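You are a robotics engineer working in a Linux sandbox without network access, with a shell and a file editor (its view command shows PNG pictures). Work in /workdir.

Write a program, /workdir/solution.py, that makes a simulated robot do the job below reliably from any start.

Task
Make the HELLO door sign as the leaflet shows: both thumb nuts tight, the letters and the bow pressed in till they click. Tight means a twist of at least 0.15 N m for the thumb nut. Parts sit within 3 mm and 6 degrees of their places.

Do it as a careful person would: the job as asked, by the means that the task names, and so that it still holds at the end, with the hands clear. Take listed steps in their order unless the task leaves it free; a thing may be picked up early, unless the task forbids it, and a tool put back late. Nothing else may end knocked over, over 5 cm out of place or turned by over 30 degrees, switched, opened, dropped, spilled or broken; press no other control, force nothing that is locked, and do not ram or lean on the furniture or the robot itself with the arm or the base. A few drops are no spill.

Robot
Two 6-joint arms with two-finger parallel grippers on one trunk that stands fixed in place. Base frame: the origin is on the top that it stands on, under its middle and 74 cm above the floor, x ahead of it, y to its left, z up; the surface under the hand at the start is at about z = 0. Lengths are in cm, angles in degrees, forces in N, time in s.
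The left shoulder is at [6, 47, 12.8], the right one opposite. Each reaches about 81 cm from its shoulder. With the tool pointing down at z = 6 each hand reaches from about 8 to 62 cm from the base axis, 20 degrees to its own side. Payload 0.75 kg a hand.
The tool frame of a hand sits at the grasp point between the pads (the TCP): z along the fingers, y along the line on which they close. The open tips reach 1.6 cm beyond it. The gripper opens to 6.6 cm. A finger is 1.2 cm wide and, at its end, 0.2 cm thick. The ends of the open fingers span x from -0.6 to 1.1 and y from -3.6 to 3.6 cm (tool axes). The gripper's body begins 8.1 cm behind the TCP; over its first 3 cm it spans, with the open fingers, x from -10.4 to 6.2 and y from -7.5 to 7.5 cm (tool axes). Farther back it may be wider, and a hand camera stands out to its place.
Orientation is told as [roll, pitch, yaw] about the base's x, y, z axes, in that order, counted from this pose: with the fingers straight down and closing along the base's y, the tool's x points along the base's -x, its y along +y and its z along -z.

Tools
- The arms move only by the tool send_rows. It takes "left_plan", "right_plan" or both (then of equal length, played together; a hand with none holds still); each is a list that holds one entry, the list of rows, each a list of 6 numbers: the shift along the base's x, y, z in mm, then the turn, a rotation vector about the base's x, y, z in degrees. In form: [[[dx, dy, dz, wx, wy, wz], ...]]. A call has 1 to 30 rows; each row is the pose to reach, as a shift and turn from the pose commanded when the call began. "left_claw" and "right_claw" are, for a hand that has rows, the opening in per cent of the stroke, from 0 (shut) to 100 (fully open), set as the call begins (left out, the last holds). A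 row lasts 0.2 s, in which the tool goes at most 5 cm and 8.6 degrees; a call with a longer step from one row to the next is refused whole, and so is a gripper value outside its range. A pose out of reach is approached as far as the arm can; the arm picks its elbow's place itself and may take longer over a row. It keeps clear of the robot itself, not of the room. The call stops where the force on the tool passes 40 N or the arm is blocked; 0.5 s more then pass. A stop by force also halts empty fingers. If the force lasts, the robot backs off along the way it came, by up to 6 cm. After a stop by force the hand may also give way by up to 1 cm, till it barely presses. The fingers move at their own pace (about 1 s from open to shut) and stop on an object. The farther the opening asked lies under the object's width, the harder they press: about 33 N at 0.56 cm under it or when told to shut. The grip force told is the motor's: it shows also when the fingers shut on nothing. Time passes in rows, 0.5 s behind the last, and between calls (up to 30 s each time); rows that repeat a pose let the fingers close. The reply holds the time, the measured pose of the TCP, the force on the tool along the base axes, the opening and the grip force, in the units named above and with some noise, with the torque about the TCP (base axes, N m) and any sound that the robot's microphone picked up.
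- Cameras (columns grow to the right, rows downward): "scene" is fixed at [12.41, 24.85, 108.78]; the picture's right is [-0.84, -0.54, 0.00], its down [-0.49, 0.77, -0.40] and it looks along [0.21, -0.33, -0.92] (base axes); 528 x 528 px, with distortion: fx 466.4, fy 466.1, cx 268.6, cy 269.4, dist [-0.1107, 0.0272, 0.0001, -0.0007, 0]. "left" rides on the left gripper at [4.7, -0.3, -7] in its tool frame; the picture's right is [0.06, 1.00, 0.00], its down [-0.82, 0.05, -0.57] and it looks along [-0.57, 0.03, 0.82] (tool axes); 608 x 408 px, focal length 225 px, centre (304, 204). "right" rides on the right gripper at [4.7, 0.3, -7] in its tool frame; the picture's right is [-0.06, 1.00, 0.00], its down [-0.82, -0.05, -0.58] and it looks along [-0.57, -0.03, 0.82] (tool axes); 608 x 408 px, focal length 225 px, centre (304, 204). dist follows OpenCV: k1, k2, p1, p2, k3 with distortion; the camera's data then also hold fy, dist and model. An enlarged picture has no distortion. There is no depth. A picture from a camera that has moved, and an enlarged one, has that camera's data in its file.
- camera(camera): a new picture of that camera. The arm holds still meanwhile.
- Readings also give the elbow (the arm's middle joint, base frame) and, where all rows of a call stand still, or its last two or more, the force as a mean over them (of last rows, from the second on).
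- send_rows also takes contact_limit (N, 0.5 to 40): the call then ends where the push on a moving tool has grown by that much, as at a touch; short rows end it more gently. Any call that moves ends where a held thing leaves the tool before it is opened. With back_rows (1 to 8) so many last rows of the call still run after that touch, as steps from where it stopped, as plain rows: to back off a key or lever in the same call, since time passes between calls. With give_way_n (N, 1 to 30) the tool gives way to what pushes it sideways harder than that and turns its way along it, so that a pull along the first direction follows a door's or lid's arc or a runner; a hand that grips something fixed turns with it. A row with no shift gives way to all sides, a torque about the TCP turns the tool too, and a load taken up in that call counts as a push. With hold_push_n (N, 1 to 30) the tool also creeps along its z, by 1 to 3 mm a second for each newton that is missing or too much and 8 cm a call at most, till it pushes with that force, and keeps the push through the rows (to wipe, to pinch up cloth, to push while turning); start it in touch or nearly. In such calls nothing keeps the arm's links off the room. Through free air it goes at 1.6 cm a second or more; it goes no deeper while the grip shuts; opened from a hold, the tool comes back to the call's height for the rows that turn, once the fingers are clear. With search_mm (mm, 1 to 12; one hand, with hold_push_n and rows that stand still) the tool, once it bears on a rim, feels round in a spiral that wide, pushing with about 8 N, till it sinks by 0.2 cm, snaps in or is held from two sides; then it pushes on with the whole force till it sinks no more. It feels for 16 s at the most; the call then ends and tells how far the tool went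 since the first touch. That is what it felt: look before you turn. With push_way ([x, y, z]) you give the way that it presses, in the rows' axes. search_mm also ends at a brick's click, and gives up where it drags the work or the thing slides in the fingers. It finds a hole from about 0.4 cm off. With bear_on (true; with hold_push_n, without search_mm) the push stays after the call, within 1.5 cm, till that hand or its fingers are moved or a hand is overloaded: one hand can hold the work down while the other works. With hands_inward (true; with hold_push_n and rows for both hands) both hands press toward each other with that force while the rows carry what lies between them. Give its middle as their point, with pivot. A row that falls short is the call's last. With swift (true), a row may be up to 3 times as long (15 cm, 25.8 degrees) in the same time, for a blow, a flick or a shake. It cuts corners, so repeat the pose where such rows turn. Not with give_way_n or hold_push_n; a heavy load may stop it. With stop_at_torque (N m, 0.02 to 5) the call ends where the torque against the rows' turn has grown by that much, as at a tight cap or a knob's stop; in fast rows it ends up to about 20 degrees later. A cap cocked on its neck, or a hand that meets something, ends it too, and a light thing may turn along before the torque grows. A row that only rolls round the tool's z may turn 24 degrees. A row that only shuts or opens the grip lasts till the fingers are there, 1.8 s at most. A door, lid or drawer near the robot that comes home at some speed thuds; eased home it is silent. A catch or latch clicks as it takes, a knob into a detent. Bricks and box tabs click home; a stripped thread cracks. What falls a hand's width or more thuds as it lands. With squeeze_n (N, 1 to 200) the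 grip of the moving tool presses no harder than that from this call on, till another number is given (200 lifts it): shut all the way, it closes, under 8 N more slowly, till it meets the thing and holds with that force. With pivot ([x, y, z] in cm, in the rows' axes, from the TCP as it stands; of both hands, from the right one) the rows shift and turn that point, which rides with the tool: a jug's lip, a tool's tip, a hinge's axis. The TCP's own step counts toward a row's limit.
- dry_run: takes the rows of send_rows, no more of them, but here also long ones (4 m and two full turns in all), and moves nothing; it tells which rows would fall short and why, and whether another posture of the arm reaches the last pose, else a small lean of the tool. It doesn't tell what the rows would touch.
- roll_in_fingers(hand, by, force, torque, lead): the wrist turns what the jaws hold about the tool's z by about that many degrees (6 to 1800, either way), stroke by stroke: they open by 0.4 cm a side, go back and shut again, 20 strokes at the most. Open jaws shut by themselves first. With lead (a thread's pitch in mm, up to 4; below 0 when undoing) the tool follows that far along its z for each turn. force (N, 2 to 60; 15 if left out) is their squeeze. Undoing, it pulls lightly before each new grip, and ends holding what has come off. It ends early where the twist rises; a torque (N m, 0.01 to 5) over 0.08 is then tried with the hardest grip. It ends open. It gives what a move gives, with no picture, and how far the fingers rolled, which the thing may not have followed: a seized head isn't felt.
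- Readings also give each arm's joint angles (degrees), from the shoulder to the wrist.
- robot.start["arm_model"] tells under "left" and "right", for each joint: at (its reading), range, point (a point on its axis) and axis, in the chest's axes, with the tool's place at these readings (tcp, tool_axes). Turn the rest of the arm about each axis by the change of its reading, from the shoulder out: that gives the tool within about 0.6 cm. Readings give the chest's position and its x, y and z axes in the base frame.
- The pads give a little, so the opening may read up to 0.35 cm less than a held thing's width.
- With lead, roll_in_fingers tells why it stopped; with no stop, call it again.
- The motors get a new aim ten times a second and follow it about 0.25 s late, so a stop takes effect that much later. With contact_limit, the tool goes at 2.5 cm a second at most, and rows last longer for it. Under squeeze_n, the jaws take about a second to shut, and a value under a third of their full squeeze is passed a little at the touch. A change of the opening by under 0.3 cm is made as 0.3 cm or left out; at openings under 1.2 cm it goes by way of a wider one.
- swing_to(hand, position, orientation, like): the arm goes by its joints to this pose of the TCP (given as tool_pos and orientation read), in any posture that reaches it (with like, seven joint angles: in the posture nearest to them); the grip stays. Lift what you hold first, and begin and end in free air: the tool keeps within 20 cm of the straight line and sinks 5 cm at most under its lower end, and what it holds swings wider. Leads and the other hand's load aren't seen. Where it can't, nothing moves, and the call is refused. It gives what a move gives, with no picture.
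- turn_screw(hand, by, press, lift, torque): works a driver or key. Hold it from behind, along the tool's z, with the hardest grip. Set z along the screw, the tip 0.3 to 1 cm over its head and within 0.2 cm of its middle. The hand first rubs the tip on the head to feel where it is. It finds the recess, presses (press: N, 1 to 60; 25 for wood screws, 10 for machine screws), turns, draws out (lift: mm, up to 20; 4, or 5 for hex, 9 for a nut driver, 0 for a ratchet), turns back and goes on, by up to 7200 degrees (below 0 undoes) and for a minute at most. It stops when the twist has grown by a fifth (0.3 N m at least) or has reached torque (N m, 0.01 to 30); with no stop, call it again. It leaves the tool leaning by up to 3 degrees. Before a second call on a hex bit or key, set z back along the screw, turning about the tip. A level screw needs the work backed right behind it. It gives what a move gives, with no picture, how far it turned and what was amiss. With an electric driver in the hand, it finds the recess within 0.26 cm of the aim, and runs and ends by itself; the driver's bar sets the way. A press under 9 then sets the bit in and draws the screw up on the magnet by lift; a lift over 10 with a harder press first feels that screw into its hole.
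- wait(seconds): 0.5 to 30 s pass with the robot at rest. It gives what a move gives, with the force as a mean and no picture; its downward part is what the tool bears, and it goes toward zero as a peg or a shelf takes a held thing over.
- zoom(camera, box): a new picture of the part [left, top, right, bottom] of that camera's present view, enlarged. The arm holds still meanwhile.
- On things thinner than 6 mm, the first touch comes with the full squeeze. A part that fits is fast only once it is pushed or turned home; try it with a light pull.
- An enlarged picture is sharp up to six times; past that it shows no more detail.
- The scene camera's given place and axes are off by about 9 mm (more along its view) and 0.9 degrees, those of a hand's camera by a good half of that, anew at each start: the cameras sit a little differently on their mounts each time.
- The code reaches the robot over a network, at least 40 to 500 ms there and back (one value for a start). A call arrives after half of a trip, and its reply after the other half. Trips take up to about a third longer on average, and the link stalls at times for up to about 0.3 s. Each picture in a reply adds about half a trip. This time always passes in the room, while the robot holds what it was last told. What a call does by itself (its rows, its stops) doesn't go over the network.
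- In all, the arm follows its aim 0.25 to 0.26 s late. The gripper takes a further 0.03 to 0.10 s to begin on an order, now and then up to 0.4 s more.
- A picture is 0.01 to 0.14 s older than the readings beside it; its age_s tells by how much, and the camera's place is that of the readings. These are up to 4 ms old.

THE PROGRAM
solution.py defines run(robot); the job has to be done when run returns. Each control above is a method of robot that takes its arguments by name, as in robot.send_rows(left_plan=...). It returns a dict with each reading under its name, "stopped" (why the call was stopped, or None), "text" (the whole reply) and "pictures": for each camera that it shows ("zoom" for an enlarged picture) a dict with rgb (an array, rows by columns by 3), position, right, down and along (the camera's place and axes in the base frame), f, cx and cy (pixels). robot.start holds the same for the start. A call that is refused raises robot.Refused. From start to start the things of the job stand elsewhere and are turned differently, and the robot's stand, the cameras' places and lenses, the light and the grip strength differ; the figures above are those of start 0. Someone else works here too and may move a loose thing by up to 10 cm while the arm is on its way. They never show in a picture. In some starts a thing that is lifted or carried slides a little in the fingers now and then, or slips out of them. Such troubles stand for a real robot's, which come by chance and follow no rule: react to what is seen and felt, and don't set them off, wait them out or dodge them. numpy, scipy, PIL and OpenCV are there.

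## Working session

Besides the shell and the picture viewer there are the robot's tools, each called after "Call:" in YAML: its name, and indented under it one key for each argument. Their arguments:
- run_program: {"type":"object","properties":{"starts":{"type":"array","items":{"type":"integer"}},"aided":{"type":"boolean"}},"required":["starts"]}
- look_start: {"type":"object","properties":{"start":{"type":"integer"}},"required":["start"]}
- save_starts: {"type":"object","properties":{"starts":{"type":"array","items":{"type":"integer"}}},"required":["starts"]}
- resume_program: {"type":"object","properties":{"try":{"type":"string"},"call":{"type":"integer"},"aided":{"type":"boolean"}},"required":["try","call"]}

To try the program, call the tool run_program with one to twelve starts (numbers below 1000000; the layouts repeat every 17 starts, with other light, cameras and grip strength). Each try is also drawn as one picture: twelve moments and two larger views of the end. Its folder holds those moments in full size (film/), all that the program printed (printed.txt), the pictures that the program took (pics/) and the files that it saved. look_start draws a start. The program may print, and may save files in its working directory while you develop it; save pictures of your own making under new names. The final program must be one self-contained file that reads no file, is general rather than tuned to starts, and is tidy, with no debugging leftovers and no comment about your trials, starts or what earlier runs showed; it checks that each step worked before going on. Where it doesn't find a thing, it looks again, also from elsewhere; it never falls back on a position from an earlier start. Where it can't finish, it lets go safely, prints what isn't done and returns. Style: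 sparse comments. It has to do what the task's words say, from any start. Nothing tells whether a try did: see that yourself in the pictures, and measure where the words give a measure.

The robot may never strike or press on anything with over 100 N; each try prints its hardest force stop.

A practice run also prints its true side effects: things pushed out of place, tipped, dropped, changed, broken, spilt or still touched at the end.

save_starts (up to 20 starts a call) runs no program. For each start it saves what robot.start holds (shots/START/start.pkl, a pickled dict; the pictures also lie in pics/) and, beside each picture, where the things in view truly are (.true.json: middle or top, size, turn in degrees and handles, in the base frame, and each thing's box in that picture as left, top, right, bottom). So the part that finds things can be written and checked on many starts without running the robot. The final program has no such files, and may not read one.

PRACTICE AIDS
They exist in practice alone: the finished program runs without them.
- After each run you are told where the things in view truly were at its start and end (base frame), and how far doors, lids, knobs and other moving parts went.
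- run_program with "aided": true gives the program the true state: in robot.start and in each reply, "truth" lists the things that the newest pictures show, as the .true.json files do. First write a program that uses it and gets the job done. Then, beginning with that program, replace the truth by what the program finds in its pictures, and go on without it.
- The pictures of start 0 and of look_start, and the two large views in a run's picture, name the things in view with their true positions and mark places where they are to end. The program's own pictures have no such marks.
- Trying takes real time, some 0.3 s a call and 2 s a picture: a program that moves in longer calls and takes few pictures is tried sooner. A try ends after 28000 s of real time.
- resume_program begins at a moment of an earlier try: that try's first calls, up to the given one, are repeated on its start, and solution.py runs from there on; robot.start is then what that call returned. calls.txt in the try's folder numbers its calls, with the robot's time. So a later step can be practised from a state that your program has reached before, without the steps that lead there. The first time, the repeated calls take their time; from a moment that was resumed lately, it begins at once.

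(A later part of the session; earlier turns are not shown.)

Call:
run_program:
  starts: [109,110,111,112,113,114,115,116,117,118,119,120]

```text
start 109: the program ran to its end; ended at 1230 s after 609 calls; force stops 0; side effects: none; picture: runs/048_start109/film.png
truly, at the start (base frame, cm): sign plank middle [50.5, 28.2, 1.5], turned -91.0 degrees; leaf spray middle [36.5, 18.0, 1.7], turned 77.0 degrees; thumb nut middle [40.7, -40.1, 2.0], turned 176.0 degrees; thumb nut middle [19.2, -33.4, 1.1], turned -118.0 degrees; h-shaped letter middle [30.2, -46.2, 1.8], turned 97.0 degrees; e-shaped letter middle [37.5, -32.5, 1.8], turned -98.0 degrees; l-shaped letter middle [30.8, -30.3, 1.8], turned -48.0 degrees; l-shaped letter middle [54.1, -46.6, 1.8], turned 121.0 degrees; o-shaped letter middle [35.6, -39.3, 1.8], turned 85.0 degrees; yellow bow middle [19.9, 17.0, 1.6], turned 59.0 degrees
truly, at the end (base frame, cm): sign plank middle [35.3, -9.2, 2.7], turned -90.0 degrees; leaf spray middle [45.8, -9.2, 2.9], turned 89.0 degrees; thumb nut middle [35.2, -22.3, 4.4], turned 84.0 degrees; thumb nut middle [35.3, 3.9, 4.4], turned -167.0 degrees; h-shaped letter middle [35.4, -0.8, 3.7], turned 90.0 degrees; e-shaped letter middle [35.4, -5.0, 3.7], turned -90.0 degrees; l-shaped letter middle [35.3, -9.2, 3.7], turned -90.0 degrees; l-shaped letter middle [35.3, -13.4, 3.7], turned -91.0 degrees; o-shaped letter middle [35.3, -17.6, 3.7], turned -90.0 degrees; yellow bow middle [44.6, -9.3, 4.2], turned -90.0 degrees
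The sign is made.

start 110: the program ran to its end; ended at 1122 s after 582 calls; force stops 0; side effects: none; picture: runs/048_start110/film.png
truly, at the start (base frame, cm): sign plank middle [55.2, 29.2, 1.5], turned 75.0 degrees; leaf spray middle [38.6, 21.1, 1.7], turned -86.0 degrees; thumb nut middle [41.3, -53.4, 2.0], turned 92.0 degrees; thumb nut middle [31.6, -41.6, 2.0], turned 149.0 degrees; h-shaped letter middle [53.4, -48.1, 1.8], turned -12.0 degrees; e-shaped letter middle [34.8, -49.9, 1.8], turned -64.0 degrees; l-shaped letter middle [21.0, -29.2, 1.8], turned -166.0 degrees; l-shaped letter middle [49.9, -38.5, 1.8], turned -179.0 degrees; o-shaped letter middle [23.4, -41.6, 1.8], turned 150.0 degrees; yellow bow middle [19.4, 17.3, 2.5], turned -12.0 degrees; door round middle [38.4, -9.0, 2.5], turned -90.0 degrees; sign board middle [38.0, -9.0, 1.4], turned -90.0 degrees
truly, at the end (base frame, cm): sign plank middle [35.3, -8.8, 2.7], turned -90.0 degrees; leaf spray middle [45.7, -8.8, 2.9], turned -90.0 degrees; thumb nut middle [35.3, -22.0, 4.4], turned -6.0 degrees; thumb nut middle [35.2, 4.2, 4.4], turned 98.0 degrees; h-shaped letter middle [35.3, -0.4, 3.7], turned -90.0 degrees; e-shaped letter middle [35.3, -4.6, 3.7], turned -89.0 degrees; l-shaped letter middle [35.3, -13.0, 3.7], turned -90.0 degrees; l-shaped letter middle [35.3, -8.8, 3.7], turned -89.0 degrees; o-shaped letter middle [35.4, -17.2, 3.7], turned -90.0 degrees; yellow bow middle [44.5, -8.8, 4.2], turned -90.0 degrees
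The sign is made.

start 111: the program ran to its end; ended at 1170 s after 598 calls; force stops 0; side effects: none; picture: runs/048_start111/film.png
truly, at the start (base frame, cm): sign plank middle [51.2, 26.6, 1.5], turned 75.0 degrees; leaf spray middle [39.5, 21.0, 1.7], turned -86.0 degrees; thumb nut middle [43.4, -34.4, 2.0], turned 19.0 degrees; thumb nut middle [36.2, -30.3, 2.0], turned -33.0 degrees; h-shaped letter middle [40.9, -40.0, 1.8], turned 18.0 degrees; e-shaped letter middle [20.4, -35.1, 1.8], turned -149.0 degrees; l-shaped letter middle [29.9, -31.9, 1.8], turned 31.0 degrees; l-shaped letter middle [41.9, -27.9, 1.8], turned -98.0 degrees; o-shaped letter middle [37.6, -47.8, 1.8], turned 165.0 degrees; yellow bow middle [23.2, 21.8, 2.2], turned 78.0 degrees; door round middle [38.4, -9.0, 2.5], turned -90.0 degrees; sign board middle [38.0, -9.0, 1.4], turned -90.0 degrees
truly, at the end (base frame, cm): sign plank middle [35.6, -8.9, 2.7], turned -90.0 degrees; leaf spray middle [46.0, -8.9, 2.9], turned 90.0 degrees; thumb nut middle [35.5, -21.9, 4.4], turned -82.0 degrees; thumb nut middle [35.6, 4.3, 4.4], turned 8.0 degrees; h-shaped letter middle [35.6, -0.5, 3.7], turned -91.0 degrees; e-shaped letter middle [35.6, -4.7, 3.7], turned -90.0 degrees; l-shaped letter middle [35.6, -8.9, 3.7], turned -90.0 degrees; l-shaped letter middle [35.6, -13.1, 3.7], turned -90.0 degrees; o-shaped letter middle [35.5, -17.3, 3.7], turned -91.0 degrees; yellow bow middle [44.8, -8.9, 4.2], turned -90.0 degrees
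The sign is made.

start 112: the program ran to its end; ended at 1213 s after 625 calls; force stops 0; side effects: none; picture: runs/048_start112/film.png
truly, at the start (base frame, cm): sign plank middle [50.5, 20.5, 1.5], turned -90.0 degrees; leaf spray middle [39.5, 21.0, 1.7], turned -86.0 degrees; thumb nut middle [43.9, -29.4, 2.0], turned -34.0 degrees; thumb nut middle [36.3, -47.9, 2.0], turned -142.0 degrees; h-shaped letter middle [22.4, -29.1, 1.8], turned -23.0 degrees; e-shaped letter middle [42.1, -51.2, 1.8], turned -19.0 degrees; l-shaped letter middle [19.2, -37.3, 1.4], turned 105.0 degrees; l-shaped letter middle [26.3, -45.8, 1.8], turned 122.0 degrees; o-shaped letter middle [57.2, -34.1, 1.4], turned -72.0 degrees; yellow bow middle [26.0, 13.3, 2.6], turned 104.0 degrees; door round middle [38.4, -9.0, 2.5], turned -90.0 degrees; sign board middle [38.0, -9.0, 1.4], turned -90.0 degrees; door sign leaflet middle [69.0, -4.9, 13.3], turned -89.0 degrees
truly, at the end (base frame, cm): sign plank middle [35.2, -9.1, 2.7], turned -90.0 degrees; leaf spray middle [45.7, -9.2, 2.9], turned -90.0 degrees; thumb nut middle [35.3, 4.0, 4.4], turned -67.0 degrees; thumb nut middle [35.0, -22.2, 4.4], turned 116.0 degrees; h-shaped letter middle [35.2, -0.7, 3.7], turned -91.0 degrees; e-shaped letter middle [35.2, -4.9, 3.7], turned -90.0 degrees; l-shaped letter middle [35.1, -13.3, 3.7], turned -90.0 degrees; l-shaped letter middle [35.2, -9.1, 3.7], turned -90.0 degrees; o-shaped letter middle [35.1, -17.5, 3.7], turned -91.0 degrees; yellow bow middle [44.4, -9.2, 4.2], turned -91.0 degrees
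The sign is made.

start 113: the program ran to its end; ended at 1176 s after 598 calls; force stops 0; side effects: none; picture: runs/048_start113/film.png
truly, at the start (base frame, cm): sign plank middle [50.5, 20.5, 1.5], turned -90.0 degrees; leaf spray middle [39.5, 21.0, 1.7], turned -86.0 degrees; thumb nut middle [36.0, -51.5, 2.0], turned -86.0 degrees; thumb nut middle [40.1, -56.3, 1.1], turned 117.0 degrees; h-shaped letter middle [26.2, -42.8, 1.8], turned 35.0 degrees; e-shaped letter middle [47.0, -57.2, 1.3], turned -174.0 degrees; l-shaped letter middle [54.6, -32.1, 1.8], turned 164.0 degrees; l-shaped letter middle [17.9, -28.3, 1.0], turned 109.0 degrees; o-shaped letter middle [54.0, -45.3, 1.8], turned 5.0 degrees; yellow bow middle [18.0, 17.7, 1.7], turned 3.0 degrees; door round middle [38.4, -9.0, 2.5], turned -90.0 degrees; sign board middle [38.0, -9.0, 1.4], turned -90.0 degrees
truly, at the end (base frame, cm): sign plank middle [35.1, -9.1, 2.7], turned -88.0 degrees; leaf spray middle [45.6, -8.8, 2.9], turned -88.0 degrees; thumb nut middle [34.6, 3.9, 4.4], turned -46.0 degrees; thumb nut middle [35.7, -22.2, 4.4], turned 27.0 degrees; h-shaped letter middle [34.8, -0.7, 3.7], turned -88.0 degrees; e-shaped letter middle [35.0, -4.9, 3.7], turned -88.0 degrees; l-shaped letter middle [35.3, -13.3, 3.7], turned -87.0 degrees; l-shaped letter middle [35.1, -9.1, 3.7], turned -88.0 degrees; o-shaped letter middle [35.5, -17.5, 3.7], turned -88.0 degrees; yellow bow middle [44.4, -8.8, 4.2], turned -88.0 degrees
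The sign is made.

start 114: the program ran to its end; ended at 1153 s after 618 calls; force stops 0; side effects: none; picture: runs/048_start114/film.png
truly, at the start (base frame, cm): sign plank middle [50.5, 20.5, 1.5], turned -90.0 degrees; leaf spray middle [39.5, 21.0, 1.7], turned -86.0 degrees; thumb nut middle [36.5, -34.6, 2.0], turned 90.0 degrees; thumb nut middle [19.2, -27.8, 1.1], turned 22.0 degrees; h-shaped letter middle [36.0, -47.3, 1.8], turned -129.0 degrees; e-shaped letter middle [44.3, -56.5, 1.4], turned 6.0 degrees; l-shaped letter middle [25.3, -29.6, 1.8], turned 1.0 degrees; l-shaped letter middle [51.5, -30.6, 1.8], turned 76.0 degrees; o-shaped letter middle [52.5, -40.7, 1.8], turned 50.0 degrees; yellow bow middle [23.1, 19.1, 3.1], turned 139.0 degrees; door round middle [38.4, -9.0, 2.5], turned -90.0 degrees; sign board middle [38.0, -9.0, 1.4], turned -90.0 degrees
truly, at the end (base frame, cm): sign plank middle [35.1, -9.2, 2.7], turned -87.0 degrees; leaf spray middle [45.6, -8.7, 2.9], turned -88.0 degrees; thumb nut middle [35.7, -22.2, 4.4], turned -4.0 degrees; thumb nut middle [34.6, 3.9, 4.4], turned -47.0 degrees; h-shaped letter middle [34.7, -0.8, 3.7], turned -88.0 degrees; e-shaped letter middle [34.9, -5.0, 3.7], turned -87.0 degrees; l-shaped letter middle [35.3, -13.4, 3.7], turned -87.0 degrees; l-shaped letter middle [35.1, -9.2, 3.7], turned -88.0 degrees; o-shaped letter middle [35.5, -17.6, 3.7], turned -87.0 degrees; yellow bow middle [44.4, -8.7, 4.2], turned -88.0 degrees
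The sign is made.

start 115: the program ran to its end; ended at 1375 s after 600 calls; force stops 0; side effects: none; picture: runs/048_start115/film.png
truly, at the start (base frame, cm): sign plank middle [47.8, 29.4, 1.5], turned -90.0 degrees; leaf spray middle [35.3, 19.4, 1.7], turned 121.0 degrees; thumb nut middle [22.9, -38.7, 2.0], turned -165.0 degrees; thumb nut middle [31.4, -50.4, 2.0], turned -10.0 degrees; h-shaped letter middle [54.2, -50.4, 1.8], turned 66.0 degrees; e-shaped letter middle [33.3, -31.5, 1.8], turned 29.0 degrees; l-shaped letter middle [25.0, -47.9, 1.8], turned 154.0 degrees; l-shaped letter middle [44.8, -50.4, 1.8], turned -83.0 degrees; o-shaped letter middle [41.7, -42.0, 1.8], turned -164.0 degrees; yellow bow middle [20.9, 19.6, 1.6], turned 106.0 degrees; door round middle [38.4, -9.0, 2.5], turned -90.0 degrees; sign board middle [38.0, -9.0, 1.4], turned -90.0 degrees
truly, at the end (base frame, cm): sign plank middle [35.8, -9.3, 2.7], turned -88.0 degrees; leaf spray middle [46.2, -8.8, 2.9], turned 92.0 degrees; thumb nut middle [36.2, -22.3, 4.4], turned 87.0 degrees; thumb nut middle [35.2, 3.8, 4.4], turned -79.0 degrees; h-shaped letter middle [35.4, -0.9, 3.7], turned 92.0 degrees; e-shaped letter middle [35.6, -5.1, 3.7], turned -88.0 degrees; l-shaped letter middle [35.8, -9.3, 3.7], turned -87.0 degrees; l-shaped letter middle [35.9, -13.5, 3.7], turned -88.0 degrees; o-shaped letter middle [36.1, -17.7, 3.7], turned 92.0 degrees; yellow bow middle [45.0, -8.9, 4.2], turned -88.0 degrees
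The sign is made.

start 116: the program ran to its end; ended at 1141 s after 600 calls; force stops 0; side effects: none; picture: runs/048_start116/film.png
truly, at the start (base frame, cm): sign plank middle [50.5, 20.5, 1.5], turned -90.0 degrees; leaf spray middle [40.3, 22.9, 1.7], turned -72.0 degrees; thumb nut middle [31.3, -29.6, 2.0], turned -68.0 degrees; thumb nut middle [40.3, -31.2, 2.0], turned 164.0 degrees; h-shaped letter middle [29.6, -42.3, 1.8], turned -91.0 degrees; e-shaped letter middle [25.7, -49.2, 1.8], turned 163.0 degrees; l-shaped letter middle [37.4, -40.9, 1.8], turned -180.0 degrees; l-shaped letter middle [37.0, -56.2, 1.5], turned 149.0 degrees; o-shaped letter middle [51.3, -32.0, 1.8], turned 96.0 degrees; yellow bow middle [19.8, 21.9, 1.8], turned -117.0 degrees; door round middle [38.4, -9.0, 2.5], turned -90.0 degrees; sign board middle [38.0, -9.0, 1.4], turned -90.0 degrees
truly, at the end (base frame, cm): sign plank middle [35.0, -8.9, 2.7], turned -89.0 degrees; leaf spray middle [45.5, -8.8, 2.9], turned 91.0 degrees; thumb nut middle [34.8, 4.1, 4.4], turned -140.0 degrees; thumb nut middle [35.3, -22.1, 4.4], turned 70.0 degrees; h-shaped letter middle [34.9, -0.5, 3.7], turned -90.0 degrees; e-shaped letter middle [35.0, -4.7, 3.7], turned -89.0 degrees; l-shaped letter middle [35.0, -8.9, 3.7], turned -89.0 degrees; l-shaped letter middle [35.1, -13.1, 3.7], turned -89.0 degrees; o-shaped letter middle [35.2, -17.3, 3.7], turned -89.0 degrees; yellow bow middle [44.4, -8.8, 4.2], turned -89.0 degrees
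The sign is made.

start 117: the program ran to its end; ended at 1193 s after 635 calls; force stops 0; side effects: none; picture: runs/048_start117/film.png
truly, at the start (base frame, cm): sign plank middle [56.2, 27.5, 1.5], turned -179.0 degrees; leaf spray middle [34.5, 17.6, 1.7], turned -88.0 degrees; thumb nut middle [38.7, -47.0, 2.0], turned -81.0 degrees; thumb nut middle [20.8, -30.8, 2.0], turned 154.0 degrees; h-shaped letter middle [53.3, -47.4, 1.8], turned 132.0 degrees; e-shaped letter middle [43.1, -55.6, 1.6], turned 123.0 degrees; l-shaped letter middle [49.1, -38.4, 1.8], turned 103.0 degrees; l-shaped letter middle [38.9, -37.8, 1.8], turned 37.0 degrees; o-shaped letter middle [21.4, -43.4, 1.8], turned -122.0 degrees; yellow bow middle [20.8, 12.2, 2.5], turned -179.0 degrees; door round middle [38.4, -9.0, 2.5], turned -90.0 degrees; sign board middle [38.0, -9.0, 1.4], turned -90.0 degrees
truly, at the end (base frame, cm): sign plank middle [35.1, -9.0, 2.7], turned -90.0 degrees; leaf spray middle [45.7, -9.0, 2.9], turned 90.0 degrees; thumb nut middle [35.1, -22.1, 4.4], turned -171.0 degrees; thumb nut middle [35.2, 4.1, 4.4], turned 130.0 degrees; h-shaped letter middle [35.1, -0.6, 3.7], turned 90.0 degrees; e-shaped letter middle [35.1, -4.8, 3.7], turned -90.0 degrees; l-shaped letter middle [35.1, -9.0, 3.7], turned -90.0 degrees; l-shaped letter middle [35.1, -13.2, 3.7], turned -90.0 degrees; o-shaped letter middle [35.1, -17.4, 3.7], turned -91.0 degrees; yellow bow middle [44.4, -9.0, 4.2], turned -91.0 degrees
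The sign is made.

start 118: the program ran to its end; ended at 1122 s after 558 calls; force stops 0; side effects: none; picture: runs/048_start118/film.png
truly, at the start (base frame, cm): sign plank middle [50.5, 20.5, 1.5], turned -90.0 degrees; leaf spray middle [39.5, 21.0, 1.7], turned -86.0 degrees; thumb nut middle [39.2, -53.8, 2.0], turned 130.0 degrees; h-shaped letter middle [31.5, -48.4, 1.8], turned 59.0 degrees; e-shaped letter middle [35.7, -31.5, 1.8], turned 126.0 degrees; l-shaped letter middle [18.2, -37.9, 0.9], turned -173.0 degrees; l-shaped letter middle [49.6, -31.9, 1.8], turned 74.0 degrees; o-shaped letter middle [55.3, -49.8, 1.8], turned -150.0 degrees; yellow bow middle [23.0, 17.3, 2.7], turned 11.0 degrees; door round middle [38.4, -9.0, 2.5], turned -90.0 degrees; sign board middle [38.0, -9.0, 1.4], turned -90.0 degrees
truly, at the end (base frame, cm): sign plank middle [35.6, -9.5, 2.7], turned -89.0 degrees; leaf spray middle [46.0, -9.3, 2.9], turned 91.0 degrees; thumb nut middle [35.4, 3.7, 4.4], turned -170.0 degrees; thumb nut middle [35.6, -22.5, 4.4], turned 46.0 degrees; h-shaped letter middle [35.5, -1.1, 3.7], turned 91.0 degrees; e-shaped letter middle [35.5, -5.3, 3.7], turned -90.0 degrees; l-shaped letter middle [35.6, -13.7, 3.7], turned -90.0 degrees; l-shaped letter middle [35.6, -9.5, 3.7], turned -89.0 degrees; o-shaped letter middle [35.6, -17.9, 3.7], turned 91.0 degrees; yellow bow middle [44.8, -9.3, 4.2], turned -90.0 degrees
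The sign is made.

start 119: the program ran to its end; ended at 1194 s after 610 calls; force stops 0; side effects: none; picture: runs/048_start119/film.png
truly, at the start (base frame, cm): sign plank middle [50.5, 20.5, 1.5], turned -90.0 degrees; leaf spray middle [37.3, 24.5, 1.7], turned -52.0 degrees; thumb nut middle [40.2, -47.6, 2.0], turned 76.0 degrees; thumb nut middle [20.9, -35.0, 2.0], turned 80.0 degrees; h-shaped letter middle [55.4, -34.4, 1.8], turned 94.0 degrees; e-shaped letter middle [46.3, -49.0, 1.8], turned -136.0 degrees; l-shaped letter middle [59.0, -41.6, 0.9], turned -36.0 degrees; l-shaped letter middle [28.0, -45.6, 1.8], turned 47.0 degrees; o-shaped letter middle [50.2, -42.2, 1.8], turned 53.0 degrees; yellow bow middle [18.3, 12.4, 1.7], turned -173.0 degrees; door round middle [38.4, -9.0, 2.5], turned -90.0 degrees; sign board middle [38.0, -9.0, 1.4], turned -90.0 degrees
truly, at the end (base frame, cm): sign plank middle [35.6, -9.4, 2.7], turned -89.0 degrees; leaf spray middle [46.1, -9.1, 2.9], turned 92.0 degrees; thumb nut middle [35.8, -22.4, 4.4], turned -22.0 degrees; thumb nut middle [35.3, 3.8, 4.4], turned 42.0 degrees; h-shaped letter middle [35.5, -1.0, 3.7], turned -89.0 degrees; e-shaped letter middle [35.5, -5.2, 3.7], turned -89.0 degrees; l-shaped letter middle [35.7, -13.6, 3.7], turned -89.0 degrees; l-shaped letter middle [35.6, -9.4, 3.7], turned -89.0 degrees; o-shaped letter middle [35.8, -17.8, 3.7], turned -89.0 degrees; yellow bow middle [44.9, -9.1, 4.2], turned -89.0 degrees
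The sign is made.

start 120: the program ran to its end; ended at 1499 s after 721 calls; force stops 0; side effects: none; picture: runs/048_start120/film.png
truly, at the start (base frame, cm): sign plank middle [50.5, 20.5, 1.5], turned -90.0 degrees; leaf spray middle [39.5, 21.0, 1.7], turned -86.0 degrees; thumb nut middle [28.2, -49.5, 2.0], turned 70.0 degrees; thumb nut middle [53.3, -35.9, 2.0], turned 112.0 degrees; h-shaped letter middle [51.4, -30.5, 1.8], turned 100.0 degrees; e-shaped letter middle [52.8, -46.5, 1.8], turned 135.0 degrees; l-shaped letter middle [43.9, -34.1, 1.8], turned -113.0 degrees; l-shaped letter middle [25.6, -33.1, 1.8], turned 68.0 degrees; o-shaped letter middle [49.1, -55.6, 1.6], turned 78.0 degrees; yellow bow middle [31.8, 16.2, 2.2], turned 89.0 degrees; door round middle [38.4, -9.0, 2.5], turned -90.0 degrees; sign board middle [38.0, -9.0, 1.4], turned -90.0 degrees
truly, at the end (base frame, cm): sign plank middle [35.5, -9.2, 2.7], turned -90.0 degrees; leaf spray middle [46.1, -9.3, 2.9], turned -90.0 degrees; thumb nut middle [35.6, -22.4, 4.4], turned -34.0 degrees; thumb nut middle [35.6, 3.8, 4.4], turned 43.0 degrees; h-shaped letter middle [35.5, -0.8, 3.7], turned 90.0 degrees; e-shaped letter middle [35.5, -5.0, 3.7], turned -89.0 degrees; l-shaped letter middle [35.5, -9.2, 3.7], turned -90.0 degrees; l-shaped letter middle [35.5, -13.4, 3.7], turned -89.0 degrees; o-shaped letter middle [35.6, -17.6, 3.7], turned -90.0 degrees; yellow bow middle [44.9, -9.2, 4.2], turned -90.0 degrees
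The sign is made.
```

View /workdir/runs/048_start120/film.png

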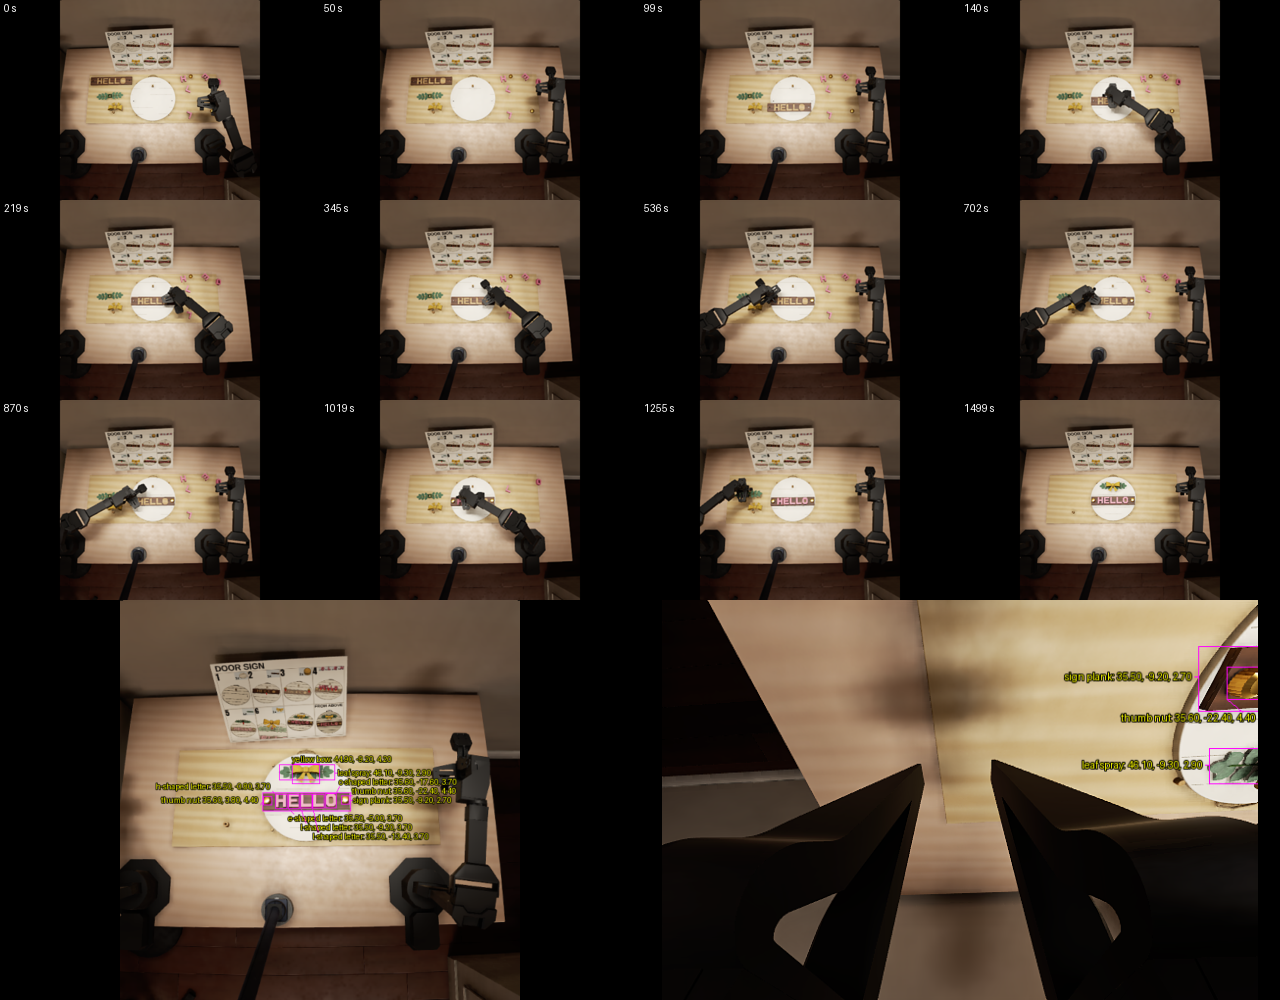

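```bash
cd /workdir && ls runs/048_start120 && head -c 1500 runs/048_start120/calls.txt && echo ... && cat runs/048_start120/printed.txt && grep -n -i -E "click|thud|left the tool|leaves|slip" runs/048_start120/calls.txt | head -30; cat summ.py
```

```text
calls.txt
film
film.png
pics
printed.txt
solution.py
1 0.2 s camera
2 0.9 s zoom
3 3.6 s send_rows
4 7.2 s send_rows
5 7.5 s camera
6 9.5 s send_rows
7 9.8 s camera
8 10.5 s camera
9 14.5 s send_rows
10 14.8 s camera
11 20.6 s send_rows
12 20.9 s camera
13 25.3 s send_rows
14 30.1 s send_rows
15 30.4 s camera
16 32.4 s send_rows
17 32.7 s camera
18 33.4 s camera
19 37.4 s send_rows
20 37.8 s camera
21 43.5 s send_rows
22 43.9 s camera
23 49.6 s send_rows
24 49.9 s zoom
25 57.7 s send_rows
26 58.0 s camera
27 61.2 s send_rows
28 61.5 s camera
29 63.4 s send_rows
30 65.4 s send_rows
31 67.1 s send_rows
32 68.7 s send_rows
33 70.3 s send_rows
34 72.8 s send_rows
35 74.8 s send_rows
36 76.8 s send_rows
37 81.1 s send_rows
38 81.4 s camera
39 83.5 s send_rows
40 85.7 s send_rows
41 87.3 s send_rows
42 89.2 s send_rows
43 91.2 s send_rows
44 93.1 s send_rows
45 98.8 s send_rows
46 103.6 s send_rows
47 103.9 s camera
48 107.0 s send_rows
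49 107.4 s camera
50 109.3 s send_rows
51 111.1 s send_rows
52 112.8 s send_rows
53 115.2 s send_rows
54 117.2 s send_rows
55 119.0 s send_rows
56 121.1 s send_rows
57 122.9 s send_rows
58 123.2 s camera
59 125.3 s send_rows
60 126.9 s send_rows
61 128.6 s send_rows
62 130.3 s send_rows
63 132.3 s send_rows
64 134.4 s send_rows
65 136.4 s send_rows
66 138.2 s send_rows
67 140.3 s send_rows
68 140.6 s camera
69 142.6 s send_rows
70 147.0 s send_rows
71 147.3 s zoom
72 152.2 s send_rows
73 152.6 s camera
74 153.3 s zoom
75 155.7 s send_rows
76 156.0 s zoom
77 157.9 s send_rows
78 159.5 s send_rows
79 16...
The sign is made.
import sys,glob,re,collections
for d in sorted(glob.glob(f'runs/{sys.argv[1]}_start*'),key=lambda d:int(d.split('start')[1])):
    try: L=open(d+'/log.txt').read().split('\n')
    except FileNotFoundError: print(d,open(d+'/printed.txt').read().strip()[:100]); continue
    c=lambda s:sum(s in l for l in L)
    ent=[(l.split()[3],int(l.split()[4])) for l in L if ' ENTERED ' in l]
    print(d[5:],L[-2].split(']')[0]+']','slip',[l.split()[-1] for l in L if ' SLIP ' in l],'picks',c('gripped'),'insp',c('] inspect'),'staged',c('] staged'),'felt',c('] felt'),'retry',[e for e in ent if e[1]],'survey',c('survey'),'reach',c('out of reach, approached as far as the arm can:'),'fstop',c('force on the tool'),'thud',c('thud'),'|',open(d+'/printed.txt').read().strip()[:80])
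```

```bash
cd /workdir && ls runs/048_start120/film | head -20; ls runs/048_start120/pics | wc -l; for d in runs/048_start*; do echo -n "$d: "; awk '{print $4}' $d/calls.txt | sort | uniq -c | tr '\n' ' '; echo; done; grep -n roll runs/048_start120/calls.txt | head -40
```

```text
00_0s.png
01_50s.png
02_99s.png
03_140s.png
04_219s.png
05_345s.png
06_536s.png
07_702s.png
08_870s.png
09_1019s.png
10_1255s.png
11_1499s.png
314
runs/048_start109:      47 camera     495 send_rows      67 zoom 
runs/048_start110:      49 camera     467 send_rows      66 zoom 
runs/048_start111:      46 camera     485 send_rows      67 zoom 
runs/048_start112:      50 camera     508 send_rows      67 zoom 
runs/048_start113:      51 camera     477 send_rows      70 zoom 
runs/048_start114:      52 camera     501 send_rows      65 zoom 
runs/048_start115:      53 camera     479 send_rows      68 zoom 
runs/048_start116:      48 camera     484 send_rows      68 zoom 
runs/048_start117:      56 camera     506 send_rows      73 zoom 
runs/048_start118:      46 camera     448 send_rows      64 zoom 
runs/048_start119:      47 camera     497 send_rows      66 zoom 
runs/048_start120:      70 camera     567 send_rows      84 zoom 
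```

```bash
cd /workdir && grep -n "^class \|^def \|^    def " solution.py | sed -n 45,200p
```

```text
382:def prism(ring, z0, z1, holes=()):
391:def lathe(profile, sides, at=(0, 0)):
400:def circle(radius, sides):
405:def box(w, h, cut=0.0):
411:def grown(ring, by):
419:def strip(a, b):
423:def mirrored(sheets, axis):
440:def letter_shape(name):
448:def plank_shape():
458:def leaf_shape():
468:def bow_shape():
482:def nut_shape():
486:def knurl_shapes():
494:def round_shapes():
509:def finger_shape(opening, whole=False):
537:def tool_down(at, yaw):
541:def raised(T, by):
545:class Trouble(Exception):
549:class Slip(Exception):
553:class Arm:
556:    def __init__(self, robot, side):
578:    def chain(self, q):
587:    def invert(self, T, q):
597:    def place(self, q):
601:    def shoulder(self):
605:    def tool(self):
609:    def carried(self):
612:    def unload(self):
615:    def solve(self, T, near=None):
633:    def from_foot(self, q):
637:    def note(self, reply):
647:    def give(self, q):
653:    def sag(self, q):
656:    def call(self, name, **args):
664:    def play(self, aims, opening=None, **extra):
691:    def follow(self, path, opening=None, free=True, **extra):
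707:    def learn(self, way, beyond):
722:    def lose_aim(self, reset):
727:    def extent(self, T):
732:    def swing(self, T, opening=None, pace=1.0):
752:    def line(self, T, opening=None, pace=1.0, **extra):
763:    def settle(self, T, within=0.08, tries=4):
771:    def sunk(self, q, z):
777:    def line_up(self, goal, within, half, tries=12):
804:    def lower(self, z):
808:    def strain(self, force):
812:    def press(self, force):
819:    def feel(self):
828:    def roll(self, to, pace, opening=None, **extra):
834:    def twist(self):
838:    def grip(self, opening, rows=2, **extra):
841:    def picture(self, points=None):
853:    def locate_camera(self, pic):
861:    def calibrate_mount(self, pics):
879:    def calibrate_joints(self, pic, seen, known):
899:def find_round(pic):
910:def turn_round(pic, T, before, placed):
917:    def score(U):
935:def legible(view):
940:def tint_map(view, name):
951:def likeness(level, figure, margin):
966:class Part:
967:    def __init__(self, name, T, score=0.0):
971:    def shape(self):
975:    def middle(self):
979:    def overturned(self):
983:    def on_edge(self):
987:def judge(pic, name, T):
999:def identify(pic, names, at, span):
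1020:def refit(pic, part, off, known=False):
1033:def fit_close(pic, name, T, sd, more=(), form=np.eye(4)):
1050:def flute_heading(pic, at):
1056:def fit_rolled(pic, tries):
1066:def shows_bore(pic, T):
1073:def turned_over(name, T):
1078:def landing(pic, point, ground):
1086:def search(pic, names, at, span, ground):
1133:def open_for(name):
1137:def sideways(name, held):
1141:def fills(name, held, opening):
1147:def suits(name, held):
1154:def squash(name, opening):
1159:def spins(count):
1163:def twins(name):
1168:def grasps(name):
1184:def grasps_from_below(name):
1190:def squared(name, held):
1197:def finger_points(opening):
1203:def outside(shape, T, points):
1209:def crowding(things, points, room):
1221:def viewpoint(at, height, yaw):
1227:def tight(twists):
1232:def load_cover(arm):
1237:def kin(name):
1241:class Goal:
1244:    def __init__(self, T, fitted=None, cost=0.0):
1248:class Job:
1249:    def __init__(self, robot):
1259:    def rest(self, arm):
1265:    def headroom(self, arm, T):
1270:    def rise(self, arm):
1275:    def travel(self, arm, T, opening=None):
1284:    def pose_cost(self, arm, T):
1298:    def scene(self, at=None, size=None):
1307:    def survey(self, in_the_way=None):
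1324:    def move_round(self, T):
1329:    def calibrate(self, arm):
1358:    def covers(self):
1361:    def sign(self, pic, covers, T):
1367:    def see_round(self, pic, covers):
1387:    def landmarks(self, pic, goal, covers, whole):
1395:    def see_sign(self, pic, goal, covers, whole):
1402:    def see_mouth(self, name, goal, pic, covers):
1414:    def ground(self, point):
1423:    def notice(self, pic, names, at, span, least=0.72):
1427:    def remember(self, part, least):
1434:    def known(self, names):
1439:    def look_round(self, name):
1461:    def look_at(self, arm, at, height, yaw):
1474:    def inspect(self, arm, part, G, misses):
1486:    def bow_stance(self, arm, bow):
1493:    def nut_stance(self, arm, nut):
1516:    def topple(self, arm, bow):
1527:    def plan(self, arm, part, goals):
1546:    def best_goal(self, arm, goals, held):
1556:    def beside(self, name, T):
1561:    def stages(self, name, taker, goals):
1576:    def tippings(self, name):
1583:    def fetch(self, arm, name, goals):
1607:    def pick(self, arm, part, goals, first):
1640:    def in_hand(self, arm, pic):
1649:    def stage(self, arm, stages):
1667:    def let_go(self, arm, name):
1674:    def enter(self, arm, name, seat):
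1704:    def take_aim(self, arm, name, goal, wide, close):
1723:    def sink(self, arm, goal):
1734:    def caught(self, arm, goal):
1748:    def slide_down(self, arm, goal):
1757:    def seated(self, arm, name, goal):
1767:    def lay(self, arm, name, goal):
1773:    def click(self, arm, name, goal):
1796:    def screw(self, arm, name, goal):
1830:    def spin(self, arm):
1838:    def tighten(self, arm, twists):
1853:    def install(self, name, seat, finish):
1875:    def recover(self, name, seat, fitter):
1895:    def steps(self):
1903:    def build(self):
1910:    def leave(self):
1922:def run(robot):
```

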